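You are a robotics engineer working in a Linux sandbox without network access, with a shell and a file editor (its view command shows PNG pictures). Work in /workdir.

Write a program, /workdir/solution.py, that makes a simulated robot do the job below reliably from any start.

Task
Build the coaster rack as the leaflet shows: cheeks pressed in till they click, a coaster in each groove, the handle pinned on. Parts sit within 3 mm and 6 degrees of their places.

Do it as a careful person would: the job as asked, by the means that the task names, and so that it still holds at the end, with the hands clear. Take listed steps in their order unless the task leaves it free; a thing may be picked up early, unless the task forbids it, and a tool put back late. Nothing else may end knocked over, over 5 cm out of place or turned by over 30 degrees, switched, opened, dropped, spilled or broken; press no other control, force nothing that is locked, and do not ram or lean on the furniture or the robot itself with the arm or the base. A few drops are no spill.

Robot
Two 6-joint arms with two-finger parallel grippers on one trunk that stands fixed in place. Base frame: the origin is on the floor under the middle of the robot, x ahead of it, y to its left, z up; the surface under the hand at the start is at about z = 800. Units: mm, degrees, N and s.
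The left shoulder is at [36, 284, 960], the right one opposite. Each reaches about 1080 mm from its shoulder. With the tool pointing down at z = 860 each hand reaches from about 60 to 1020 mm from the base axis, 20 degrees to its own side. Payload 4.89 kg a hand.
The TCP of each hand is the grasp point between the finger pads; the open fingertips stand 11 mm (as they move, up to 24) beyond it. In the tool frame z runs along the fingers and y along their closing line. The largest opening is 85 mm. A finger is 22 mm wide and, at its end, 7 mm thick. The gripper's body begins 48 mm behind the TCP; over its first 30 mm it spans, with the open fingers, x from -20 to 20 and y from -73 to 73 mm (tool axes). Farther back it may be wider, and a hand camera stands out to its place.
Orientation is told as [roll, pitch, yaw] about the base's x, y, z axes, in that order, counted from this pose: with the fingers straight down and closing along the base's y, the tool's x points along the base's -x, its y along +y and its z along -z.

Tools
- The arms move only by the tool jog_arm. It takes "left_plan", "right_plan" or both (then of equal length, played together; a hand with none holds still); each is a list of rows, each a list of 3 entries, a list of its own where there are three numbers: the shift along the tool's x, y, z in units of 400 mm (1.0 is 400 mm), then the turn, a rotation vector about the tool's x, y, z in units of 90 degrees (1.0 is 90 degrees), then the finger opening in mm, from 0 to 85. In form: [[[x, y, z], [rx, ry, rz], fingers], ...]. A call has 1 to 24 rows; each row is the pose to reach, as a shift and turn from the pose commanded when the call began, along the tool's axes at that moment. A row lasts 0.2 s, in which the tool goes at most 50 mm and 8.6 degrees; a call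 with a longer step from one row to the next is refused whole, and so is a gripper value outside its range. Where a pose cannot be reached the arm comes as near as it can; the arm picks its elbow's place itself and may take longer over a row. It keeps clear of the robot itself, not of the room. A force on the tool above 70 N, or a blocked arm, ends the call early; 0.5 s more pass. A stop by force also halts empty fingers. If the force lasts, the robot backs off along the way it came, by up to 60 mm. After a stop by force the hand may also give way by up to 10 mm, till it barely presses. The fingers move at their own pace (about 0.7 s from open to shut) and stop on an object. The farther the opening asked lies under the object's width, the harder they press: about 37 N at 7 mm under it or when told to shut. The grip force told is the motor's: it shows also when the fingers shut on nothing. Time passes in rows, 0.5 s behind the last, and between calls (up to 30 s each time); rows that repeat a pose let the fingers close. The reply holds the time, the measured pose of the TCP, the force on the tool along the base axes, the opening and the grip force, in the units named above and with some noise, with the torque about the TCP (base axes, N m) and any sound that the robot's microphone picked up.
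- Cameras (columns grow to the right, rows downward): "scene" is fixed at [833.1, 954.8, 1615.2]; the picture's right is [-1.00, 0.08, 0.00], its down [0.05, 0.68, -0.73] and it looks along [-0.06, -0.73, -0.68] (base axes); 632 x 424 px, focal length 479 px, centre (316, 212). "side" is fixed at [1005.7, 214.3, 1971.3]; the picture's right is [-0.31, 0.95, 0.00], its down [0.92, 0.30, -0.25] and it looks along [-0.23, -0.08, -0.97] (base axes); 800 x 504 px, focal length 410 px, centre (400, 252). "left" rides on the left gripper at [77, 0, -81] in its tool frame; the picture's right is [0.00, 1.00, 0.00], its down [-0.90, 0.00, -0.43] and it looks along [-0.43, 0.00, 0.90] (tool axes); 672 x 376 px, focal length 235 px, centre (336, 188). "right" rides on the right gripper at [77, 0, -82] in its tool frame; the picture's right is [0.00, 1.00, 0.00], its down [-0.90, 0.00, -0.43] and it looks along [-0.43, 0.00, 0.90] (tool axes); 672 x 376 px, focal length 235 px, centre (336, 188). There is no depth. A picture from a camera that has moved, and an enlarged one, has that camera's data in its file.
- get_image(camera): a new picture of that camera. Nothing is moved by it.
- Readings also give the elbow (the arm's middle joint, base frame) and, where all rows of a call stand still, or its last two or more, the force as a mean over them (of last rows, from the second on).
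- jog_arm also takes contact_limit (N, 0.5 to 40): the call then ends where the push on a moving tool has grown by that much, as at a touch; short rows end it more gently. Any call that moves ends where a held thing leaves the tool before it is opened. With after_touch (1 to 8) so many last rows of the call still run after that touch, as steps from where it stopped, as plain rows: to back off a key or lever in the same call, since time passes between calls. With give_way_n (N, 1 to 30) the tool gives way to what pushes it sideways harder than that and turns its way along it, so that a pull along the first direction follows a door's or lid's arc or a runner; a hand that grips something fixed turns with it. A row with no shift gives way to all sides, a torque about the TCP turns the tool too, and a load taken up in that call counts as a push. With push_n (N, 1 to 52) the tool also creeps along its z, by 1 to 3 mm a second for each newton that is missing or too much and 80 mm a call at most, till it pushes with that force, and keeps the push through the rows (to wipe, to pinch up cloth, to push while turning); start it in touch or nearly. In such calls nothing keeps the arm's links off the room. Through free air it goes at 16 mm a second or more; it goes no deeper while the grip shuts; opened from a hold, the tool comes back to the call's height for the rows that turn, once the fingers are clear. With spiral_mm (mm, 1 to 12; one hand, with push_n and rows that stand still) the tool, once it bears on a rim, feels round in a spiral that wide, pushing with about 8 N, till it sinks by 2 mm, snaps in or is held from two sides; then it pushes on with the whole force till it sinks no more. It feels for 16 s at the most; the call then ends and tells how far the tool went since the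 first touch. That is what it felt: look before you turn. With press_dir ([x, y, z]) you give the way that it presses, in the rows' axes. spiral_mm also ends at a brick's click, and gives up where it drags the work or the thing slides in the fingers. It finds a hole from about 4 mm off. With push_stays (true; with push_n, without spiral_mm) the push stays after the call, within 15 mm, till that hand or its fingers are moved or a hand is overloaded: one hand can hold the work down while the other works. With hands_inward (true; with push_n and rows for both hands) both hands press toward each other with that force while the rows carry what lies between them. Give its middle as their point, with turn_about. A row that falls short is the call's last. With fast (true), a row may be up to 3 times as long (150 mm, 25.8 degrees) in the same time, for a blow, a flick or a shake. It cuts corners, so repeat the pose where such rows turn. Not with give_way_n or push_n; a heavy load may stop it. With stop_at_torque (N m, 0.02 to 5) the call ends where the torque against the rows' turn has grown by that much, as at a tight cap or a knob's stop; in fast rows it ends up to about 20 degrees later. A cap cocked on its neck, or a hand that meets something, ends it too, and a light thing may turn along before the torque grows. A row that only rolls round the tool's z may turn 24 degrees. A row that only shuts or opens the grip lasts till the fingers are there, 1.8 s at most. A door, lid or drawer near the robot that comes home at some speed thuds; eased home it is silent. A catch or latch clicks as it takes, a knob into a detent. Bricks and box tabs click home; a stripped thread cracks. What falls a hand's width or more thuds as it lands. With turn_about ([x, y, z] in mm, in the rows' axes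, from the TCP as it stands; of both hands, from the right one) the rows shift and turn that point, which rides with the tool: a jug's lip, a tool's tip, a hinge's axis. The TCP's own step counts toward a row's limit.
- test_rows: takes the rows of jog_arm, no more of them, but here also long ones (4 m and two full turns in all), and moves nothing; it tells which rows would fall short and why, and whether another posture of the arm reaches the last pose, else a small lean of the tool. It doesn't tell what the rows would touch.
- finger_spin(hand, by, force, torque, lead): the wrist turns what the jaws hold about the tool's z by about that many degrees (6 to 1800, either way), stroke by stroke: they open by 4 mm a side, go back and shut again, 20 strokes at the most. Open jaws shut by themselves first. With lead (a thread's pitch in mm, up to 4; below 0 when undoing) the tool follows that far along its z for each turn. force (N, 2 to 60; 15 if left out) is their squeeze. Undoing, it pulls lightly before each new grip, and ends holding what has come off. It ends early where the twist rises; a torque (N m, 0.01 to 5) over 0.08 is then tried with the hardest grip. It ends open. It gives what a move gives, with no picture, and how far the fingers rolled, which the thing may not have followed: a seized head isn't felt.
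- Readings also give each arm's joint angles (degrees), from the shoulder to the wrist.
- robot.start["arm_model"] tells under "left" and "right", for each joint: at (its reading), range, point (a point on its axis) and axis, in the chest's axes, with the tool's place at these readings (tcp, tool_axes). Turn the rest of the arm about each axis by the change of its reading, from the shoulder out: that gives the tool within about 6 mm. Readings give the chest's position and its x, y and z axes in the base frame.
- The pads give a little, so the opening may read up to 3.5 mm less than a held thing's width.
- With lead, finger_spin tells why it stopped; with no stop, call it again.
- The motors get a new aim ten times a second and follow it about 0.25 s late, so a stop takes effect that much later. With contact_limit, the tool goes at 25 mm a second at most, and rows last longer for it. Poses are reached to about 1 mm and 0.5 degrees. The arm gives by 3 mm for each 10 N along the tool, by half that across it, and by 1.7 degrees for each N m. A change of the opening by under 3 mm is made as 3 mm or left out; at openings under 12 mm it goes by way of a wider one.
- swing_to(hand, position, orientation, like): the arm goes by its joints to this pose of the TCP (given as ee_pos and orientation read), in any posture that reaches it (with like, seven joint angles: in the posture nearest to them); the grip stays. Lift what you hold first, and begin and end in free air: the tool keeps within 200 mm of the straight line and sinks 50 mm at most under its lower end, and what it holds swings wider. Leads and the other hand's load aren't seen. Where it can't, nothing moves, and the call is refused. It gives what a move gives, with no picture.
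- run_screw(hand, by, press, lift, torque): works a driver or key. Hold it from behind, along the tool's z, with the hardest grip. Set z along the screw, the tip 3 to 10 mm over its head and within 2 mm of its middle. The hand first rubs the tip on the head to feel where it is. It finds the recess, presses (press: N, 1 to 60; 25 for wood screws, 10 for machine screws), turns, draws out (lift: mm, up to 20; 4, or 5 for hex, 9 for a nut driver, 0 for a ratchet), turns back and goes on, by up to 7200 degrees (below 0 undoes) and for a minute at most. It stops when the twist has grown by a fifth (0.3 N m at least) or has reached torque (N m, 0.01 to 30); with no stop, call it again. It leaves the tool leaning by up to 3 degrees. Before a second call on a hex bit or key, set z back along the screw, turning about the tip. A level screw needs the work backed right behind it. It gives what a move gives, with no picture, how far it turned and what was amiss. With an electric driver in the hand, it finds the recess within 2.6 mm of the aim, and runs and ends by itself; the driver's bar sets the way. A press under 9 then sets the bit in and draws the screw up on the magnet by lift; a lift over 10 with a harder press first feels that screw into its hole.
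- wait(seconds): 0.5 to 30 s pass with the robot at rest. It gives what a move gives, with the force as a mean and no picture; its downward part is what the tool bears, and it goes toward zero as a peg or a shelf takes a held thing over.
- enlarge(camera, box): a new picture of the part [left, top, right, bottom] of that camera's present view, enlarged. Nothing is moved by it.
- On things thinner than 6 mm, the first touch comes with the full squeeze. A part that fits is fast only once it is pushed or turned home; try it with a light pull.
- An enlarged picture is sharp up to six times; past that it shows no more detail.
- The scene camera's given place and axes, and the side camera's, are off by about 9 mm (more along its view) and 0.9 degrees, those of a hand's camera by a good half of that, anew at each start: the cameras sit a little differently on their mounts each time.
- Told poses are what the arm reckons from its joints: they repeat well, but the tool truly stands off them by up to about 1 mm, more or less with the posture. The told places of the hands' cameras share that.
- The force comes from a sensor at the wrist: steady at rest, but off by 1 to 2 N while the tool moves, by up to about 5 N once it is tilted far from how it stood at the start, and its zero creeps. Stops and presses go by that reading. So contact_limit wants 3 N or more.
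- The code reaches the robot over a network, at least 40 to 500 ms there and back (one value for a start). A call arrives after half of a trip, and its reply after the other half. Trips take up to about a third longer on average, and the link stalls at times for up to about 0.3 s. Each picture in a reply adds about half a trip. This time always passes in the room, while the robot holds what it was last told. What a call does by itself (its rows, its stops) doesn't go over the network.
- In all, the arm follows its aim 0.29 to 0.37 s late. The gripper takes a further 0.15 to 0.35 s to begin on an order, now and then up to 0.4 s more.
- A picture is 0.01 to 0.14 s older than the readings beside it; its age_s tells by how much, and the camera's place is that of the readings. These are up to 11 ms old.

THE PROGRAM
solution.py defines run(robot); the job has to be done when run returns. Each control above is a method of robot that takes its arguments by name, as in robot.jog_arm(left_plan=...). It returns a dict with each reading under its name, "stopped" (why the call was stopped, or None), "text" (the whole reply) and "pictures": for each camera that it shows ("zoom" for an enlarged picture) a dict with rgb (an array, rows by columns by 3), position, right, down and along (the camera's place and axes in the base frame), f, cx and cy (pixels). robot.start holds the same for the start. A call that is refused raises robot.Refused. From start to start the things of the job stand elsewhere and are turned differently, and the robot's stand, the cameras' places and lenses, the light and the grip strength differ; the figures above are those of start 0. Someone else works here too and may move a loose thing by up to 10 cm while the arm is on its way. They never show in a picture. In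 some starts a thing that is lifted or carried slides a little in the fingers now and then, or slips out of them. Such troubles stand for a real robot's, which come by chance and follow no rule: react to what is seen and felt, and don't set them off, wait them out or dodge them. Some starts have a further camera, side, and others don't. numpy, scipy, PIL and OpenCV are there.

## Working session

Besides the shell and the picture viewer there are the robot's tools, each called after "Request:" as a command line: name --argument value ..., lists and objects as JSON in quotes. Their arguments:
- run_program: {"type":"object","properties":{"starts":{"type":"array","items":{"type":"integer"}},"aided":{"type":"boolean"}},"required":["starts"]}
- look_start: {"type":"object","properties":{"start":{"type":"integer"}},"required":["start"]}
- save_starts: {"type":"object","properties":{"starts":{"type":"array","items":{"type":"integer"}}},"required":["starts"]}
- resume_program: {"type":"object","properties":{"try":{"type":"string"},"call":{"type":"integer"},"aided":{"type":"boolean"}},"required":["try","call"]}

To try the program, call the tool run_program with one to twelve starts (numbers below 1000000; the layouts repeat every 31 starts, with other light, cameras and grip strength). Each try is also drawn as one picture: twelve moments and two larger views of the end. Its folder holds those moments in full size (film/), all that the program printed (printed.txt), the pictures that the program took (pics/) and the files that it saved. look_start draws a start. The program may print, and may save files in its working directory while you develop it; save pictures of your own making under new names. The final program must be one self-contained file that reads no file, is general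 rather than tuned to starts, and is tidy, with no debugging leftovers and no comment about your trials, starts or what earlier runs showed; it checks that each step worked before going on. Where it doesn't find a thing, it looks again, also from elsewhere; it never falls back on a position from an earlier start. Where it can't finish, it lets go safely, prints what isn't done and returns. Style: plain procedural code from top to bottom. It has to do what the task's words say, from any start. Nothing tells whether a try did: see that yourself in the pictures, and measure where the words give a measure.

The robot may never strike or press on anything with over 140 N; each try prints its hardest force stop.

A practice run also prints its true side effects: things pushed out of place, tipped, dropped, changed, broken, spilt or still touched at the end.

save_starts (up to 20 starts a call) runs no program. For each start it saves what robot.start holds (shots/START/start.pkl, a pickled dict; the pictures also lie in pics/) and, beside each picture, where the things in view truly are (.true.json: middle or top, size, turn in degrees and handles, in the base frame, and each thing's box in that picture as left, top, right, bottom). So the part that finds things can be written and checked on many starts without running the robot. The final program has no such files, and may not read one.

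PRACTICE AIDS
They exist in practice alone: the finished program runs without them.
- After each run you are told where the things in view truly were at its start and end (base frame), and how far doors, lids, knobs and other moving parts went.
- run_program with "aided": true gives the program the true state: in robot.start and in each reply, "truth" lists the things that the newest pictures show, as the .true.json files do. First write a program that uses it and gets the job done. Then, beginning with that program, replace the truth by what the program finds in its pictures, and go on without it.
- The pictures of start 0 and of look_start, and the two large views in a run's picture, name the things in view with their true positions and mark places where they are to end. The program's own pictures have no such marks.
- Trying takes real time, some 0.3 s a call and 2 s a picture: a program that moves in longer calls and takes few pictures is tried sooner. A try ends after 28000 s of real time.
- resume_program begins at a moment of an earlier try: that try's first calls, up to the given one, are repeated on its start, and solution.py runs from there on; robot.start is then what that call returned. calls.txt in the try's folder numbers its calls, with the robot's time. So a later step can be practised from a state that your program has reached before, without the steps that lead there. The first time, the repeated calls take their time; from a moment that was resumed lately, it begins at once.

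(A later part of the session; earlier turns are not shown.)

Request:
run_program --starts '[1262,1263,1264,1265,1266,1267,1268,1269,1270,1271,1272,1273]'

```text
start 1262: the program ran to its end; ended at 742 s after 435 calls; force stops 0; side effects: none; picture: runs/048_start1262/film.png
truly, at the start (base frame, mm): oiled coaster middle [911.0, 141.0, 859.0], turned -135.0 degrees; oiled coaster middle [886.0, 115.0, 859.0], turned -135.0 degrees; oiled coaster middle [861.0, 90.0, 859.0], turned -135.0 degrees; oiled coaster middle [835.0, 64.0, 859.0], turned -135.0 degrees; tusk pin middle [659.0, 28.0, 812.0], turned 126.0 degrees; tusk pin middle [513.0, -235.0, 816.0], turned 27.0 degrees; rack handle middle [794.0, -87.0, 822.0], turned 69.0 degrees; rack cheek middle [611.0, -160.0, 884.0], turned -135.0 degrees; rack cheek middle [577.0, -194.0, 884.0], turned -135.0 degrees; clamp pad middle [667.0, -361.0, 830.0], slid to -0.0 (shut 0.0, open 30.0); press platen middle [819.0, -385.0, 946.0], slid to -0.0 (shut 0.0, open 70.0); rack foot middle [701.0, -30.0, 819.0], turned -135.0 degrees; rack kit board middle [721.0, -49.0, 811.0], turned -135.0 degrees; grooved pine coaster middle [746.0, -484.0, 864.0], turned -135.0 degrees; black suction head middle [642.0, -564.0, 885.0], turned -135.0 degrees; transfer pusher middle [680.0, -565.0, 873.0], slid to -0.0 (shut 0.0, open 122.0)
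truly, at the end (base frame, mm): oiled coaster middle [713.0, -19.0, 864.0], turned -135.0 degrees; oiled coaster middle [691.0, -40.0, 864.0], turned -135.0 degrees; oiled coaster middle [734.0, 3.0, 864.0], turned -134.0 degrees; oiled coaster middle [670.0, -61.0, 864.0], turned -134.0 degrees; tusk pin middle [762.0, 31.0, 945.0], turned 45.0 degrees; tusk pin middle [642.0, -89.0, 945.0], turned -135.0 degrees; rack handle middle [702.0, -29.0, 935.0], turned 45.0 degrees; rack cheek middle [758.0, 27.0, 890.0], turned -135.0 degrees; rack cheek middle [646.0, -85.0, 890.0], turned -135.0 degrees; rack foot middle [702.0, -29.0, 819.0], turned -135.0 degrees; rack kit board middle [721.0, -50.0, 811.0], turned -135.0 degrees; press platen middle [819.0, -385.0, 946.0], slid to -0.0 (shut 0.0, open 70.0); clamp pad middle [667.0, -361.0, 830.0], slid to -0.0 (shut 0.0, open 30.0); pine blank middle [968.0, -123.0, 834.0], turned -133.0 degrees; pine blank middle [968.0, -123.0, 822.0], turned -133.0 degrees; pine blank middle [968.0, -124.0, 810.0], turned -135.0 degrees
truly, parts that move: clamp pad slides from 0 (shut) to 30 (open) mm: -0 at the start, -0 to -0 on the way, -0 at the end; press platen slides from 0 (shut) to 70 (open) mm: -0 at the start, -0 to -0 on the way, -0 at the end; transfer pusher slides from 0 (shut) to 122 (open) mm: -0 at the start, -0 to -0 on the way, -0 at the end; fittings drawer slides from 0 (shut) to 340 (open) mm: 0 at the start, 0 to 0 on the way, 0 at the end

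start 1263: the program ran to its end; ended at 685 s after 386 calls; force stops 0; side effects: none; picture: runs/048_start1263/film.png
truly, at the start (base frame, mm): oiled coaster middle [947.0, 247.0, 859.0], turned -135.0 degrees; oiled coaster middle [921.0, 222.0, 859.0], turned -135.0 degrees; oiled coaster middle [896.0, 196.0, 859.0], turned -135.0 degrees; oiled coaster middle [870.0, 171.0, 859.0], turned -135.0 degrees; tusk pin middle [685.0, -154.0, 812.0], turned -35.0 degrees; tusk pin middle [507.0, -207.0, 807.0], turned 136.0 degrees; rack handle middle [831.0, 14.0, 822.0], turned 37.0 degrees; rack cheek middle [646.0, -54.0, 884.0], turned -135.0 degrees; rack cheek middle [612.0, -88.0, 884.0], turned -135.0 degrees; clamp pad middle [702.0, -255.0, 830.0], slid to -0.0 (shut 0.0, open 30.0); rack foot middle [737.0, 77.0, 819.0], turned -135.0 degrees; clear acrylic offcut middle [453.0, -387.0, 755.0], turned -153.0 degrees; short grey plastic strip middle [496.0, -451.0, 808.0], turned -135.0 degrees; rack kit board middle [757.0, 57.0, 811.0], turned -135.0 degrees; cork scrap middle [580.0, -491.0, 879.0], turned -135.0 degrees; black suction head middle [677.0, -458.0, 885.0], turned -135.0 degrees
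truly, at the end (base frame, mm): oiled coaster middle [747.0, 87.0, 864.0], turned -135.0 degrees; oiled coaster middle [725.0, 66.0, 864.0], turned -135.0 degrees; oiled coaster middle [768.0, 109.0, 864.0], turned -135.0 degrees; oiled coaster middle [705.0, 44.0, 864.0], turned -135.0 degrees; tusk pin middle [676.0, 16.0, 945.0], turned -135.0 degrees; tusk pin middle [795.0, 136.0, 945.0], turned 45.0 degrees; rack handle middle [736.0, 76.0, 935.0], turned 45.0 degrees; rack cheek middle [792.0, 132.0, 890.0], turned -135.0 degrees; rack cheek middle [680.0, 20.0, 890.0], turned -135.0 degrees; rack foot middle [736.0, 76.0, 819.0], turned -135.0 degrees; rack kit board middle [757.0, 57.0, 811.0], turned -135.0 degrees; pine blank middle [1004.0, -17.0, 834.0], turned -133.0 degrees; pine blank middle [1003.0, -17.0, 822.0], turned -133.0 degrees; pine blank middle [1003.0, -17.0, 810.0], turned -135.0 degrees; pine blank middle [1082.0, 66.0, 834.0], turned -134.0 degrees; blue parts box middle [1043.0, 25.0, 822.0], turned -135.0 degrees
truly, parts that move: clamp pad slides from 0 (shut) to 30 (open) mm: -0 at the start, -0 to -0 on the way, -0 at the end; press platen slides from 0 (shut) to 70 (open) mm: -0 at the start, -0 to -0 on the way, -0 at the end; fittings drawer slides from 0 (shut) to 340 (open) mm: 0 at the start, 0 to 0 on the way, 0 at the end; transfer pusher slides from 0 (shut) to 122 (open) mm: -0 at the start, -0 to -0 on the way, -0 at the end

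start 1264: the program ran to its end; ended at 803 s after 419 calls; force stops 0; side effects: none; picture: runs/048_start1264/film.png
truly, at the start (base frame, mm): oiled coaster middle [445.0, 794.0, 859.0], turned -90.0 degrees; oiled coaster middle [445.0, 758.0, 859.0], turned -90.0 degrees; oiled coaster middle [445.0, 722.0, 859.0], turned -90.0 degrees; oiled coaster middle [445.0, 686.0, 859.0], turned -90.0 degrees; tusk pin middle [329.0, 432.0, 807.0], turned 91.0 degrees; tusk pin middle [561.0, 237.0, 807.0], turned -123.0 degrees; rack handle middle [557.0, 387.0, 812.0], turned -97.0 degrees; rack cheek middle [445.0, 369.0, 884.0], turned -90.0 degrees; rack cheek middle [445.0, 321.0, 884.0], turned -90.0 degrees; rack foot middle [417.0, 525.0, 819.0], turned -90.0 degrees; rack kit board middle [445.0, 525.0, 811.0], turned -90.0 degrees; cork scrap middle [708.0, 12.0, 879.0], turned -90.0 degrees; cork scrap middle [728.0, 11.0, 879.0], turned -90.0 degrees; short grey plastic strip middle [620.0, -18.0, 808.0], turned -90.0 degrees; long grey plastic bar middle [620.0, -81.0, 809.0], turned -90.0 degrees; grey plastic plate middle [656.0, -20.0, 807.0], turned -90.0 degrees
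truly, at the end (base frame, mm): oiled coaster middle [417.0, 540.0, 864.0], turned -90.0 degrees; oiled coaster middle [416.0, 510.0, 864.0], turned -90.0 degrees; oiled coaster middle [417.0, 570.0, 864.0], turned -90.0 degrees; oiled coaster middle [417.0, 481.0, 864.0], turned -90.0 degrees; tusk pin middle [418.0, 610.0, 945.0], turned 90.0 degrees; tusk pin middle [416.0, 441.0, 945.0], turned -90.0 degrees; rack handle middle [417.0, 526.0, 935.0], turned -90.0 degrees; rack cheek middle [417.0, 604.0, 890.0], turned -90.0 degrees; rack cheek middle [417.0, 446.0, 890.0], turned -90.0 degrees; rack foot middle [417.0, 525.0, 819.0], turned -90.0 degrees; press platen middle [751.0, 357.0, 946.0], slid to -0.0 (shut 0.0, open 70.0); rack kit board middle [445.0, 525.0, 811.0], turned -90.0 degrees; clamp pad middle [627.0, 266.0, 830.0], slid to -0.0 (shut 0.0, open 30.0); pine blank middle [672.0, 647.0, 834.0], turned -88.0 degrees; pine blank middle [671.0, 647.0, 822.0], turned -88.0 degrees; pine blank middle [672.0, 647.0, 810.0], turned -90.0 degrees
truly, parts that move: clamp pad slides from 0 (shut) to 30 (open) mm: -0 at the start, -0 to -0 on the way, -0 at the end; press platen slides from 0 (shut) to 70 (open) mm: -0 at the start, -0 to -0 on the way, -0 at the end; fittings drawer slides from 0 (shut) to 340 (open) mm: 0 at the start, 0 to 0 on the way, 0 at the end; transfer pusher slides from 0 (shut) to 122 (open) mm: -0 at the start, -0 to -0 on the way, -0 at the end; packing drawer slides from 0 (shut) to 340 (open) mm: 0 at the start, 0 to 0 on the way, 0 at the end

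start 1265: the program ran to its end; ended at 751 s after 407 calls; force stops 0; side effects: none; picture: runs/048_start1265/film.png
truly, at the start (base frame, mm): oiled coaster middle [876.0, 176.0, 859.0], turned -135.0 degrees; oiled coaster middle [851.0, 151.0, 859.0], turned -135.0 degrees; oiled coaster middle [825.0, 125.0, 859.0], turned -135.0 degrees; oiled coaster middle [800.0, 100.0, 859.0], turned -135.0 degrees; tusk pin middle [541.0, -8.0, 807.0], turned -131.0 degrees; tusk pin middle [458.0, -281.0, 807.0], turned 136.0 degrees; rack handle middle [788.0, -33.0, 822.0], turned 43.0 degrees; rack cheek middle [576.0, -124.0, 884.0], turned -135.0 degrees; rack cheek middle [542.0, -158.0, 884.0], turned -135.0 degrees; clamp pad middle [631.0, -326.0, 830.0], slid to -0.0 (shut 0.0, open 30.0); press platen middle [784.0, -349.0, 946.0], slid to -0.0 (shut 0.0, open 70.0); black suction head middle [607.0, -529.0, 885.0], turned -135.0 degrees; cork scrap middle [509.0, -562.0, 879.0], turned -135.0 degrees; rack foot middle [666.0, 6.0, 819.0], turned -135.0 degrees; short grey plastic strip middle [426.0, -522.0, 808.0], turned -135.0 degrees; clear acrylic offcut middle [382.0, -458.0, 755.0], turned -153.0 degrees
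truly, at the end (base frame, mm): oiled coaster middle [677.0, 16.0, 864.0], turned -135.0 degrees; oiled coaster middle [655.0, -6.0, 864.0], turned -135.0 degrees; oiled coaster middle [698.0, 37.0, 864.0], turned -135.0 degrees; oiled coaster middle [634.0, -27.0, 864.0], turned -135.0 degrees; tusk pin middle [606.0, -55.0, 945.0], turned -135.0 degrees; tusk pin middle [726.0, 64.0, 945.0], turned 45.0 degrees; rack handle middle [666.0, 4.0, 935.0], turned 45.0 degrees; rack cheek middle [722.0, 61.0, 890.0], turned -135.0 degrees; rack cheek middle [610.0, -51.0, 890.0], turned -135.0 degrees; rack foot middle [666.0, 5.0, 819.0], turned -135.0 degrees; rack kit board middle [686.0, -14.0, 811.0], turned -135.0 degrees; pine blank middle [933.0, -88.0, 834.0], turned -133.0 degrees; pine blank middle [932.0, -87.0, 822.0], turned -133.0 degrees; pine blank middle [932.0, -88.0, 810.0], turned -135.0 degrees; pine blank middle [1012.0, -4.0, 834.0], turned -134.0 degrees; blue parts box middle [972.0, -46.0, 822.0], turned -135.0 degrees
truly, parts that move: clamp pad slides from 0 (shut) to 30 (open) mm: -0 at the start, -0 to -0 on the way, -0 at the end; press platen slides from 0 (shut) to 70 (open) mm: -0 at the start, -0 to -0 on the way, -0 at the end; fittings drawer slides from 0 (shut) to 340 (open) mm: 0 at the start, 0 to 0 on the way, 0 at the end; transfer pusher slides from 0 (shut) to 122 (open) mm: -0 at the start, -0 to -0 on the way, -0 at the end; packing drawer slides from 0 (shut) to 340 (open) mm: 0 at the start, 0 to 0 on the way, 0 at the end

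start 1266: the program ran to its end; ended at 718 s after 447 calls; force stops 0; side effects: none; picture: runs/048_start1266/film.png
truly, at the start (base frame, mm): oiled coaster middle [911.0, 211.0, 859.0], turned -135.0 degrees; oiled coaster middle [886.0, 186.0, 859.0], turned -135.0 degrees; oiled coaster middle [861.0, 161.0, 859.0], turned -135.0 degrees; oiled coaster middle [835.0, 135.0, 859.0], turned -135.0 degrees; tusk pin middle [643.0, -170.0, 816.0], turned 29.0 degrees; tusk pin middle [484.0, -209.0, 807.0], turned 15.0 degrees; rack handle middle [767.0, -24.0, 822.0], turned -135.0 degrees; rack cheek middle [611.0, -89.0, 884.0], turned -135.0 degrees; rack cheek middle [577.0, -123.0, 884.0], turned -135.0 degrees; rack foot middle [701.0, 41.0, 819.0], turned -135.0 degrees; rack kit board middle [721.0, 21.0, 811.0], turned -135.0 degrees; clamp pad middle [667.0, -291.0, 830.0], slid to -0.0 (shut 0.0, open 30.0); short grey plastic strip middle [461.0, -486.0, 808.0], turned -135.0 degrees; clear acrylic offcut middle [417.0, -423.0, 755.0], turned -153.0 degrees; black suction head middle [642.0, -494.0, 885.0], turned -135.0 degrees; cork scrap middle [558.0, -542.0, 879.0], turned -135.0 degrees
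truly, at the end (base frame, mm): oiled coaster middle [713.0, 52.0, 864.0], turned -135.0 degrees; oiled coaster middle [692.0, 31.0, 864.0], turned -135.0 degrees; oiled coaster middle [734.0, 72.0, 864.0], turned -135.0 degrees; oiled coaster middle [670.0, 9.0, 864.0], turned -135.0 degrees; tusk pin middle [762.0, 102.0, 945.0], turned 45.0 degrees; tusk pin middle [642.0, -18.0, 945.0], turned -135.0 degrees; rack handle middle [702.0, 42.0, 935.0], turned -135.0 degrees; rack cheek middle [758.0, 97.0, 890.0], turned -135.0 degrees; rack cheek middle [646.0, -15.0, 890.0], turned -135.0 degrees; rack foot middle [702.0, 41.0, 819.0], turned -135.0 degrees; press platen middle [819.0, -314.0, 946.0], slid to -0.0 (shut 0.0, open 70.0); rack kit board middle [721.0, 21.0, 811.0], turned -135.0 degrees; clamp pad middle [667.0, -291.0, 830.0], slid to -0.0 (shut 0.0, open 30.0); pine blank middle [968.0, -53.0, 834.0], turned -133.0 degrees; pine blank middle [968.0, -52.0, 822.0], turned -133.0 degrees; pine blank middle [968.0, -53.0, 810.0], turned -135.0 degrees
truly, parts that move: clamp pad slides from 0 (shut) to 30 (open) mm: -0 at the start, -0 to -0 on the way, -0 at the end; press platen slides from 0 (shut) to 70 (open) mm: -0 at the start, -0 to -0 on the way, -0 at the end; fittings drawer slides from 0 (shut) to 340 (open) mm: 0 at the start, 0 to 0 on the way, 0 at the end; transfer pusher slides from 0 (shut) to 122 (open) mm: -0 at the start, -0 to -0 on the way, -0 at the end; packing drawer slides from 0 (shut) to 340 (open) mm: 0 at the start, 0 to 0 on the way, 0 at the end

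start 1267: the program ran to its end; ended at 728 s after 423 calls; force stops 0; side effects: none; picture: runs/048_start1267/film.png
truly, at the start (base frame, mm): oiled coaster middle [911.0, 211.0, 859.0], turned -135.0 degrees; oiled coaster middle [886.0, 186.0, 859.0], turned -135.0 degrees; oiled coaster middle [861.0, 161.0, 859.0], turned -135.0 degrees; oiled coaster middle [835.0, 135.0, 859.0], turned -135.0 degrees; tusk pin middle [621.0, -209.0, 814.0], turned 123.0 degrees; tusk pin middle [523.0, -277.0, 807.0], turned -169.0 degrees; rack handle middle [780.0, -1.0, 822.0], turned 36.0 degrees; rack cheek middle [611.0, -89.0, 884.0], turned -135.0 degrees; rack cheek middle [577.0, -123.0, 884.0], turned -135.0 degrees; rack foot middle [701.0, 41.0, 819.0], turned -135.0 degrees; clamp pad middle [667.0, -291.0, 830.0], slid to -0.0 (shut 0.0, open 30.0); rack kit board middle [721.0, 21.0, 811.0], turned -135.0 degrees; clear acrylic offcut middle [417.0, -423.0, 755.0], turned -153.0 degrees; short grey plastic strip middle [461.0, -486.0, 808.0], turned -135.0 degrees; cork scrap middle [544.0, -527.0, 879.0], turned -135.0 degrees; black suction head middle [642.0, -494.0, 885.0], turned -135.0 degrees
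truly, at the end (base frame, mm): oiled coaster middle [712.0, 52.0, 864.0], turned -135.0 degrees; oiled coaster middle [691.0, 30.0, 864.0], turned -135.0 degrees; oiled coaster middle [733.0, 73.0, 864.0], turned -134.0 degrees; oiled coaster middle [669.0, 9.0, 864.0], turned -135.0 degrees; tusk pin middle [760.0, 101.0, 945.0], turned 45.0 degrees; tusk pin middle [641.0, -19.0, 945.0], turned -135.0 degrees; rack handle middle [701.0, 40.0, 935.0], turned 45.0 degrees; rack cheek middle [757.0, 97.0, 890.0], turned -135.0 degrees; rack cheek middle [645.0, -15.0, 890.0], turned -135.0 degrees; rack foot middle [701.0, 41.0, 819.0], turned -135.0 degrees; rack kit board middle [721.0, 21.0, 811.0], turned -135.0 degrees; pine blank middle [968.0, -53.0, 834.0], turned -133.0 degrees; pine blank middle [968.0, -52.0, 822.0], turned -133.0 degrees; pine blank middle [968.0, -53.0, 810.0], turned -135.0 degrees; pine blank middle [1047.0, 31.0, 834.0], turned -134.0 degrees; blue parts box middle [1008.0, -11.0, 822.0], turned -135.0 degrees
truly, parts that move: clamp pad slides from 0 (shut) to 30 (open) mm: -0 at the start, -0 to -0 on the way, -0 at the end; press platen slides from 0 (shut) to 70 (open) mm: -0 at the start, -0 to -0 on the way, -0 at the end; fittings drawer slides from 0 (shut) to 340 (open) mm: 0 at the start, 0 to 0 on the way, 0 at the end; transfer pusher slides from 0 (shut) to 122 (open) mm: -0 at the start, -0 to -0 on the way, -0 at the end; packing drawer slides from 0 (shut) to 340 (open) mm: 0 at the start, 0 to 0 on the way, 0 at the end

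start 1268: the program ran to its end; ended at 458 s after 243 calls; force stops 0; side effects: none; picture: runs/048_start1268/film.png
truly, at the start (base frame, mm): oiled coaster middle [911.0, 141.0, 859.0], turned -135.0 degrees; oiled coaster middle [886.0, 115.0, 859.0], turned -135.0 degrees; oiled coaster middle [861.0, 90.0, 859.0], turned -135.0 degrees; oiled coaster middle [835.0, 65.0, 859.0], turned -135.0 degrees; tusk pin middle [547.0, -200.0, 816.0], turned -44.0 degrees; tusk pin middle [516.0, -309.0, 807.0], turned -53.0 degrees; rack handle middle [761.0, -127.0, 822.0], turned 42.0 degrees; rack cheek middle [611.0, -160.0, 884.0], turned -135.0 degrees; rack cheek middle [577.0, -194.0, 884.0], turned -135.0 degrees; clamp pad middle [667.0, -361.0, 830.0], slid to -0.0 (shut 0.0, open 30.0); rack foot middle [701.0, -30.0, 819.0], turned -135.0 degrees; clear acrylic offcut middle [417.0, -493.0, 755.0], turned -153.0 degrees; rack kit board middle [721.0, -49.0, 811.0], turned -135.0 degrees; short grey plastic strip middle [461.0, -557.0, 808.0], turned -135.0 degrees; black suction head middle [642.0, -564.0, 885.0], turned -135.0 degrees
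truly, at the end (base frame, mm): oiled coaster middle [911.0, 141.0, 859.0], turned -135.0 degrees; oiled coaster middle [833.0, 99.0, 859.0], turned -135.0 degrees; oiled coaster middle [732.0, 2.0, 864.0], turned -135.0 degrees; oiled coaster middle [669.0, -62.0, 864.0], turned -135.0 degrees; tusk pin middle [546.0, -200.0, 816.0], turned -44.0 degrees; tusk pin middle [516.0, -309.0, 807.0], turned -53.0 degrees; rack handle middle [761.0, -127.0, 822.0], turned 42.0 degrees; rack cheek middle [757.0, 26.0, 890.0], turned -135.0 degrees; rack cheek middle [645.0, -86.0, 890.0], turned -135.0 degrees; rack foot middle [701.0, -30.0, 819.0], turned -135.0 degrees; rack kit board middle [721.0, -49.0, 811.0], turned -135.0 degrees
truly, parts that move: clamp pad slides from 0 (shut) to 30 (open) mm: -0 at the start, -0 to -0 on the way, -0 at the end; press platen slides from 0 (shut) to 70 (open) mm: -0 at the start, -0 to -0 on the way, -0 at the end; fittings drawer slides from 0 (shut) to 340 (open) mm: 0 at the start, 0 to 0 on the way, 0 at the end; transfer pusher slides from 0 (shut) to 122 (open) mm: -0 at the start, -0 to -0 on the way, -0 at the end
Stopped: a coaster was not found. Not fitted: coaster, coaster, handle, pin, pin

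start 1269: the program ran to its end; ended at 791 s after 397 calls; force stops 0; side effects: none; picture: runs/048_start1269/film.png
truly, at the start (base frame, mm): oiled coaster middle [841.0, 141.0, 859.0], turned -135.0 degrees; oiled coaster middle [815.0, 115.0, 859.0], turned -135.0 degrees; oiled coaster middle [790.0, 90.0, 859.0], turned -135.0 degrees; oiled coaster middle [764.0, 64.0, 859.0], turned -135.0 degrees; tusk pin middle [497.0, -60.0, 812.0], turned -32.0 degrees; tusk pin middle [454.0, -295.0, 811.0], turned -115.0 degrees; rack handle middle [653.0, -201.0, 813.0], turned 31.0 degrees; rack cheek middle [540.0, -160.0, 884.0], turned -135.0 degrees; rack cheek middle [506.0, -194.0, 884.0], turned -135.0 degrees; rack foot middle [631.0, -30.0, 819.0], turned -135.0 degrees; rack kit board middle [651.0, -49.0, 811.0], turned -135.0 degrees; clamp pad middle [596.0, -361.0, 830.0], slid to -0.0 (shut 0.0, open 30.0); press platen middle [748.0, -385.0, 946.0], slid to -0.0 (shut 0.0, open 70.0)
truly, at the end (base frame, mm): oiled coaster middle [641.0, -19.0, 864.0], turned -135.0 degrees; oiled coaster middle [620.0, -41.0, 864.0], turned -135.0 degrees; oiled coaster middle [662.0, 1.0, 864.0], turned -135.0 degrees; oiled coaster middle [598.0, -62.0, 864.0], turned -135.0 degrees; tusk pin middle [571.0, -91.0, 945.0], turned -135.0 degrees; tusk pin middle [689.0, 30.0, 945.0], turned 45.0 degrees; rack handle middle [630.0, -31.0, 935.0], turned 45.0 degrees; rack cheek middle [686.0, 26.0, 890.0], turned -135.0 degrees; rack cheek middle [574.0, -86.0, 890.0], turned -135.0 degrees; rack foot middle [630.0, -30.0, 819.0], turned -135.0 degrees; rack kit board middle [651.0, -50.0, 811.0], turned -135.0 degrees; pine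 blank middle [898.0, -123.0, 834.0], turned -133.0 degrees; pine blank middle [897.0, -123.0, 822.0], turned -133.0 degrees; blue parts box middle [937.0, -81.0, 822.0], turned -135.0 degrees; pine blank middle [976.0, -40.0, 834.0], turned -134.0 degrees; pine blank middle [979.0, -40.0, 822.0], turned -135.0 degrees
truly, parts that move: clamp pad slides from 0 (shut) to 30 (open) mm: -0 at the start, -0 to -0 on the way, -0 at the end; press platen slides from 0 (shut) to 70 (open) mm: -0 at the start, -0 to -0 on the way, -0 at the end; fittings drawer slides from 0 (shut) to 340 (open) mm: 0 at the start, 0 to 0 on the way, 0 at the end; transfer pusher slides from 0 (shut) to 122 (open) mm: -0 at the start, -0 to -0 on the way, -0 at the end; packing drawer slides from 0 (shut) to 340 (open) mm: 0 at the start, 0 to 0 on the way, 0 at the end

start 1270: the program ran to its end; ended at 737 s after 434 calls; force stops 0; side effects: none; picture: runs/048_start1270/film.png
truly, at the start (base frame, mm): oiled coaster middle [445.0, 744.0, 859.0], turned -90.0 degrees; oiled coaster middle [445.0, 708.0, 859.0], turned -90.0 degrees; oiled coaster middle [445.0, 672.0, 859.0], turned -90.0 degrees; oiled coaster middle [445.0, 636.0, 859.0], turned -90.0 degrees; tusk pin middle [425.0, 199.0, 816.0], turned -116.0 degrees; tusk pin middle [451.0, 123.0, 807.0], turned -51.0 degrees; rack handle middle [547.0, 514.0, 815.0], turned -90.0 degrees; rack cheek middle [445.0, 319.0, 884.0], turned -90.0 degrees; rack cheek middle [445.0, 271.0, 884.0], turned -90.0 degrees; rack foot middle [417.0, 475.0, 819.0], turned -90.0 degrees; rack kit board middle [445.0, 475.0, 811.0], turned -90.0 degrees; cork scrap middle [707.0, -38.0, 879.0], turned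 -90.0 degrees; short grey plastic strip middle [620.0, -68.0, 808.0], turned -90.0 degrees; cork scrap middle [727.0, -39.0, 879.0], turned -90.0 degrees; clamp pad middle [627.0, 216.0, 830.0], slid to -0.0 (shut 0.0, open 30.0); clear acrylic offcut middle [544.0, -54.0, 755.0], turned -108.0 degrees
truly, at the end (base frame, mm): oiled coaster middle [417.0, 490.0, 864.0], turned -90.0 degrees; oiled coaster middle [417.0, 460.0, 864.0], turned -90.0 degrees; oiled coaster middle [417.0, 519.0, 864.0], turned -90.0 degrees; oiled coaster middle [417.0, 430.0, 864.0], turned -90.0 degrees; tusk pin middle [418.0, 559.0, 945.0], turned 89.0 degrees; tusk pin middle [416.0, 389.0, 945.0], turned -90.0 degrees; rack handle middle [417.0, 474.0, 935.0], turned -90.0 degrees; rack cheek middle [417.0, 553.0, 890.0], turned -90.0 degrees; rack cheek middle [417.0, 395.0, 890.0], turned -90.0 degrees; rack foot middle [417.0, 474.0, 819.0], turned -90.0 degrees; rack kit board middle [445.0, 475.0, 811.0], turned -90.0 degrees; pine blank middle [672.0, 597.0, 834.0], turned -88.0 degrees; pine blank middle [671.0, 597.0, 822.0], turned -88.0 degrees; pine blank middle [672.0, 597.0, 810.0], turned -90.0 degrees; blue parts box middle [670.0, 655.0, 822.0], turned -90.0 degrees; pine blank middle [669.0, 712.0, 834.0], turned -89.0 degrees
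truly, parts that move: clamp pad slides from 0 (shut) to 30 (open) mm: -0 at the start, -0 to -0 on the way, -0 at the end; press platen slides from 0 (shut) to 70 (open) mm: -0 at the start, -0 to -0 on the way, -0 at the end; fittings drawer slides from 0 (shut) to 340 (open) mm: 0 at the start, 0 to 0 on the way, 0 at the end; transfer pusher slides from 0 (shut) to 122 (open) mm: -0 at the start, -0 to -0 on the way, -0 at the end

start 1271: the program ran to its end; ended at 726 s after 399 calls; force stops 0; side effects: none; picture: runs/048_start1271/film.png
truly, at the start (base frame, mm): oiled coaster middle [876.0, 176.0, 859.0], turned -135.0 degrees; oiled coaster middle [851.0, 151.0, 859.0], turned -135.0 degrees; oiled coaster middle [825.0, 125.0, 859.0], turned -135.0 degrees; oiled coaster middle [800.0, 100.0, 859.0], turned -135.0 degrees; tusk pin middle [426.0, -183.0, 813.0], turned -166.0 degrees; tusk pin middle [450.0, -310.0, 807.0], turned 141.0 degrees; rack handle middle [631.0, -222.0, 812.0], turned 56.0 degrees; rack cheek middle [576.0, -124.0, 884.0], turned -135.0 degrees; rack cheek middle [542.0, -158.0, 884.0], turned -135.0 degrees; clamp pad middle [631.0, -326.0, 830.0], slid to -0.0 (shut 0.0, open 30.0); rack foot middle [666.0, 6.0, 819.0], turned -135.0 degrees; rack kit board middle [686.0, -14.0, 811.0], turned -135.0 degrees; press platen middle [784.0, -349.0, 946.0], slid to -0.0 (shut 0.0, open 70.0); black suction head middle [607.0, -529.0, 885.0], turned -135.0 degrees; cork scrap middle [509.0, -562.0, 879.0], turned -135.0 degrees; short grey plastic strip middle [426.0, -522.0, 808.0], turned -135.0 degrees
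truly, at the end (base frame, mm): oiled coaster middle [677.0, 15.0, 864.0], turned -135.0 degrees; oiled coaster middle [655.0, -6.0, 864.0], turned -135.0 degrees; oiled coaster middle [698.0, 37.0, 864.0], turned -135.0 degrees; oiled coaster middle [635.0, -27.0, 864.0], turned -135.0 degrees; tusk pin middle [606.0, -55.0, 945.0], turned -135.0 degrees; tusk pin middle [725.0, 65.0, 945.0], turned 46.0 degrees; rack handle middle [666.0, 4.0, 935.0], turned 45.0 degrees; rack cheek middle [722.0, 61.0, 890.0], turned -135.0 degrees; rack cheek middle [610.0, -51.0, 890.0], turned -135.0 degrees; rack foot middle [666.0, 5.0, 819.0], turned -135.0 degrees; rack kit board middle [686.0, -14.0, 811.0], turned -135.0 degrees; pine blank middle [933.0, -88.0, 834.0], turned -133.0 degrees; pine blank middle [932.0, -87.0, 822.0], turned -133.0 degrees; pine blank middle [1012.0, -4.0, 834.0], turned -134.0 degrees; blue parts box middle [972.0, -46.0, 822.0], turned -135.0 degrees; pine blank middle [1014.0, -4.0, 822.0], turned -135.0 degrees
truly, parts that move: clamp pad slides from 0 (shut) to 30 (open) mm: -0 at the start, -0 to -0 on the way, -0 at the end; press platen slides from 0 (shut) to 70 (open) mm: -0 at the start, -0 to -0 on the way, -0 at the end; fittings drawer slides from 0 (shut) to 340 (open) mm: 0 at the start, 0 to 0 on the way, 0 at the end; transfer pusher slides from 0 (shut) to 122 (open) mm: -0 at the start, -0 to -0 on the way, -0 at the end; packing drawer slides from 0 (shut) to 340 (open) mm: 0 at the start, 0 to 0 on the way, 0 at the end

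start 1272: the program ran to its end; ended at 706 s after 423 calls; force stops 0; side effects: none; picture: runs/048_start1272/film.png
truly, at the start (base frame, mm): oiled coaster middle [947.0, 247.0, 859.0], turned -135.0 degrees; oiled coaster middle [921.0, 221.0, 859.0], turned -135.0 degrees; oiled coaster middle [896.0, 196.0, 859.0], turned -135.0 degrees; oiled coaster middle [870.0, 170.0, 859.0], turned -135.0 degrees; tusk pin middle [674.0, -127.0, 816.0], turned -8.0 degrees; tusk pin middle [524.0, -201.0, 807.0], turned 133.0 degrees; rack handle middle [802.0, 11.0, 822.0], turned -135.0 degrees; rack cheek middle [646.0, -54.0, 884.0], turned -135.0 degrees; rack cheek middle [612.0, -88.0, 884.0], turned -135.0 degrees; clamp pad middle [702.0, -255.0, 830.0], slid to -0.0 (shut 0.0, open 30.0); rack foot middle [737.0, 76.0, 819.0], turned -135.0 degrees; short grey plastic strip middle [496.0, -451.0, 808.0], turned -135.0 degrees; clear acrylic offcut middle [453.0, -387.0, 755.0], turned -153.0 degrees; cork scrap middle [580.0, -491.0, 879.0], turned -135.0 degrees; rack kit board middle [757.0, 57.0, 811.0], turned -135.0 degrees; cork scrap middle [593.0, -506.0, 879.0], turned -135.0 degrees
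truly, at the end (base frame, mm): oiled coaster middle [747.0, 87.0, 864.0], turned -135.0 degrees; oiled coaster middle [726.0, 65.0, 864.0], turned -135.0 degrees; oiled coaster middle [768.0, 108.0, 864.0], turned -135.0 degrees; oiled coaster middle [705.0, 44.0, 864.0], turned -135.0 degrees; tusk pin middle [796.0, 135.0, 945.0], turned 45.0 degrees; tusk pin middle [677.0, 15.0, 945.0], turned -134.0 degrees; rack handle middle [736.0, 75.0, 935.0], turned -135.0 degrees; rack cheek middle [792.0, 132.0, 890.0], turned -135.0 degrees; rack cheek middle [681.0, 20.0, 890.0], turned -135.0 degrees; rack foot middle [737.0, 76.0, 819.0], turned -135.0 degrees; rack kit board middle [757.0, 57.0, 811.0], turned -135.0 degrees; pine blank middle [1004.0, -17.0, 834.0], turned -133.0 degrees; pine blank middle [1003.0, -17.0, 822.0], turned -133.0 degrees; pine blank middle [1003.0, -17.0, 810.0], turned -135.0 degrees; blue parts box middle [1043.0, 25.0, 822.0], turned -135.0 degrees; pine blank middle [1082.0, 66.0, 834.0], turned -134.0 degrees
truly, parts that move: clamp pad slides from 0 (shut) to 30 (open) mm: -0 at the start, -0 to -0 on the way, -0 at the end; press platen slides from 0 (shut) to 70 (open) mm: -0 at the start, -0 to -0 on the way, -0 at the end; fittings drawer slides from 0 (shut) to 340 (open) mm: 0 at the start, 0 to 0 on the way, 0 at the end; transfer pusher slides from 0 (shut) to 122 (open) mm: -0 at the start, -0 to -0 on the way, -0 at the end; packing drawer slides from 0 (shut) to 340 (open) mm: 0 at the start, 0 to 0 on the way, 0 at the end

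start 1273: the program ran to its end; ended at 758 s after 405 calls; force stops 0; side effects: none; picture: runs/048_start1273/film.png
truly, at the start (base frame, mm): oiled coaster middle [876.0, 106.0, 859.0], turned -135.0 degrees; oiled coaster middle [851.0, 80.0, 859.0], turned -135.0 degrees; oiled coaster middle [825.0, 55.0, 859.0], turned -135.0 degrees; oiled coaster middle [800.0, 29.0, 859.0], turned -135.0 degrees; tusk pin middle [401.0, -240.0, 812.0], turned 12.0 degrees; tusk pin middle [536.0, -318.0, 817.0], turned -111.0 degrees; rack handle middle [607.0, -21.0, 813.0], turned -138.0 degrees; rack cheek middle [576.0, -195.0, 884.0], turned -135.0 degrees; rack cheek middle [542.0, -229.0, 884.0], turned -135.0 degrees; clamp pad middle [631.0, -397.0, 830.0], slid to -0.0 (shut 0.0, open 30.0); press platen middle [784.0, -420.0, 946.0], slid to -0.0 (shut 0.0, open 70.0); rack foot middle [666.0, -65.0, 819.0], turned -135.0 degrees; black suction head middle [607.0, -600.0, 885.0], turned -135.0 degrees; grooved pine coaster middle [711.0, -519.0, 864.0], turned -135.0 degrees; rack kit board middle [686.0, -85.0, 811.0], turned -135.0 degrees; transfer pusher middle [645.0, -601.0, 873.0], slid to -0.0 (shut 0.0, open 122.0)
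truly, at the end (base frame, mm): oiled coaster middle [676.0, -54.0, 864.0], turned -135.0 degrees; oiled coaster middle [656.0, -76.0, 864.0], turned -135.0 degrees; oiled coaster middle [699.0, -33.0, 864.0], turned -135.0 degrees; oiled coaster middle [635.0, -96.0, 864.0], turned -135.0 degrees; tusk pin middle [726.0, -4.0, 945.0], turned 45.0 degrees; tusk pin middle [607.0, -124.0, 945.0], turned -135.0 degrees; rack handle middle [667.0, -64.0, 935.0], turned -135.0 degrees; rack cheek middle [722.0, -9.0, 890.0], turned -135.0 degrees; rack cheek middle [611.0, -120.0, 890.0], turned -135.0 degrees; rack foot middle [666.0, -65.0, 819.0], turned -135.0 degrees; rack kit board middle [686.0, -85.0, 811.0], turned -135.0 degrees; press platen middle [784.0, -420.0, 946.0], slid to -0.0 (shut 0.0, open 70.0); clamp pad middle [631.0, -397.0, 830.0], slid to -0.0 (shut 0.0, open 30.0); pine blank middle [933.0, -159.0, 834.0], turned -133.0 degrees; pine blank middle [932.0, -158.0, 822.0], turned -133.0 degrees; pine blank middle [932.0, -159.0, 810.0], turned -135.0 degrees
truly, parts that move: clamp pad slides from 0 (shut) to 30 (open) mm: -0 at the start, -0 to -0 on the way, -0 at the end; press platen slides from 0 (shut) to 70 (open) mm: -0 at the start, -0 to -0 on the way, -0 at the end; transfer pusher slides from 0 (shut) to 122 (open) mm: -0 at the start, -0 to -0 on the way, -0 at the end; fittings drawer slides from 0 (shut) to 340 (open) mm: 0 at the start, 0 to 0 on the way, 0 at the end; packing drawer slides from 0 (shut) to 340 (open) mm: 0 at the start, 0 to 0 on the way, 0 at the end
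```

```bash
cd /workdir; ls runs/048_start1268; ls runs/048_start1268/pics | tail -80 | tr '\n' ' '; cat runs/048_start1268/printed.txt; tail -120 runs/048_start1268/calls.txt | cut -c1-150
```

```text
calls.txt
film
film.png
pics
printed.txt
solution.py
112_zoom.json 112_zoom.png 114_zoom.json 114_zoom.png 116_zoom.json 116_zoom.png 122_zoom.json 122_zoom.png 124_zoom.json 124_zoom.png 128_zoom.json 128_zoom.png 131_zoom.json 131_zoom.png 143_zoom.json 143_zoom.png 150_zoom.json 150_zoom.png 160_zoom.json 160_zoom.png 171_zoom.json 171_zoom.png 176_zoom.json 176_zoom.png 181_zoom.json 181_zoom.png 184_zoom.json 184_zoom.png 187_zoom.json 187_zoom.png 204_zoom.json 204_zoom.png 217_zoom.json 217_zoom.png 222_zoom.json 222_zoom.png 225_zoom.json 225_zoom.png 228_zoom.json 228_zoom.png 236_zoom.json 236_zoom.png 244_zoom.json 244_zoom.png 246_zoom.json 246_zoom.png 248_left.json 248_left.png 250_left.json 250_left.png 252_left.json 252_left.png 254_left.json 254_left.png 257_zoom.json 257_zoom.png 259_zoom.json 259_zoom.png 261_zoom.json 261_zoom.png 263_zoom.json 263_zoom.png 265_left.json 265_left.png 267_left.json 267_left.png 270_left.json 270_left.png 272_left.json 272_left.png 274_left.json 274_left.png 276_zoom.json 276_zoom.png 278_zoom.json 278_zoom.png 280_zoom.json 280_zoom.png 283_zoom.json 283_zoom.png Stopped: a coaster was not found. Not fitted: coaster, coaster, handle, pin, pin
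124 235.6 s jog_arm
125 237.4 s jog_arm
126 239.3 s jog_arm
127 241.2 s jog_arm
128 243.0 s jog_arm
129 244.9 s jog_arm
130 246.8 s jog_arm
131 247.2 s enlarge
132 249.3 s jog_arm
133 251.1 s jog_arm
134 253.0 s jog_arm
135 254.9 s jog_arm
136 257.0 s jog_arm
137 258.9 s jog_arm
138 260.7 s jog_arm
139 262.6 s jog_arm
140 263.1 s enlarge
141 265.2 s jog_arm
142 267.1 s jog_arm
143 269.1 s jog_arm
144 270.3 s jog_arm
145 270.7 s enlarge
146 272.8 s jog_arm
147 274.1 s jog_arm
148 277.2 s jog_arm
149 277.6 s enlarge
150 279.7 s jog_arm
151 282.2 s jog_arm
152 282.6 s enlarge
153 284.6 s jog_arm
154 288.3 s jog_arm
155 288.7 s enlarge
156 292.1 s jog_arm
157 294.4 s jog_arm
158 296.2 s jog_arm
159 298.1 s jog_arm
160 300.0 s jog_arm
161 301.9 s jog_arm
162 303.8 s jog_arm
163 305.7 s jog_arm
164 307.7 s jog_arm
165 309.6 s jog_arm
166 311.5 s jog_arm
167 313.4 s jog_arm
168 315.2 s jog_arm
169 317.1 s jog_arm
170 317.5 s enlarge
171 319.5 s jog_arm
172 321.4 s jog_arm
173 323.2 s jog_arm
174 325.2 s jog_arm
175 327.0 s jog_arm
176 328.8 s jog_arm
177 330.7 s jog_arm
178 332.7 s jog_arm
179 334.8 s jog_arm
180 336.8 s jog_arm
181 338.2 s jog_arm
182 338.7 s enlarge
183 341.0 s jog_arm
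184 342.3 s jog_arm
185 345.4 s jog_arm
186 345.8 s enlarge
187 348.0 s jog_arm
188 350.4 s jog_arm
189 351.0 s enlarge
190 353.0 s jog_arm
191 356.5 s jog_arm
192 356.9 s enlarge
193 360.1 s jog_arm
194 362.4 s jog_arm
195 364.3 s jog_arm
196 366.2 s jog_arm
197 367.9 s jog_arm
198 369.8 s jog_arm
199 370.3 s enlarge
200 372.8 s jog_arm
201 374.8 s jog_arm
202 376.8 s jog_arm
203 378.8 s jog_arm
204 380.4 s jog_arm
205 382.7 s jog_arm
206 383.1 s enlarge
207 385.9 s jog_arm
208 386.3 s enlarge
209 389.2 s jog_arm
210 389.6 s get_image
211 393.2 s jog_arm
212 393.7 s get_image
213 396.6 s jog_arm
214 397.0 s get_image
215 400.0 s jog_arm
216 400.4 s get_image
217 405.7 s jog_arm
218 406.1 s enlarge
219 408.9 s jog_arm
220 409.4 s enlarge
221 413.5 s jog_arm
222 413.9 s enlarge
223 416.6 s jog_arm
224 417.1 s enlarge
225 422.4 s jog_arm
226 422.8 s get_image
227 426.2 s jog_arm
228 426.6 s get_image
229 430.1 s jog_arm
230 430.5 s get_image
231 433.3 s jog_arm
232 433.7 s get_image
233 437.8 s jog_arm
234 438.2 s get_image
235 443.1 s jog_arm
236 443.5 s enlarge
237 446.3 s jog_arm
238 446.8 s enlarge
239 451.7 s jog_arm
240 452.1 s enlarge
241 454.8 s jog_arm
242 455.2 s enlarge
243 457.5 s jog_arm
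```

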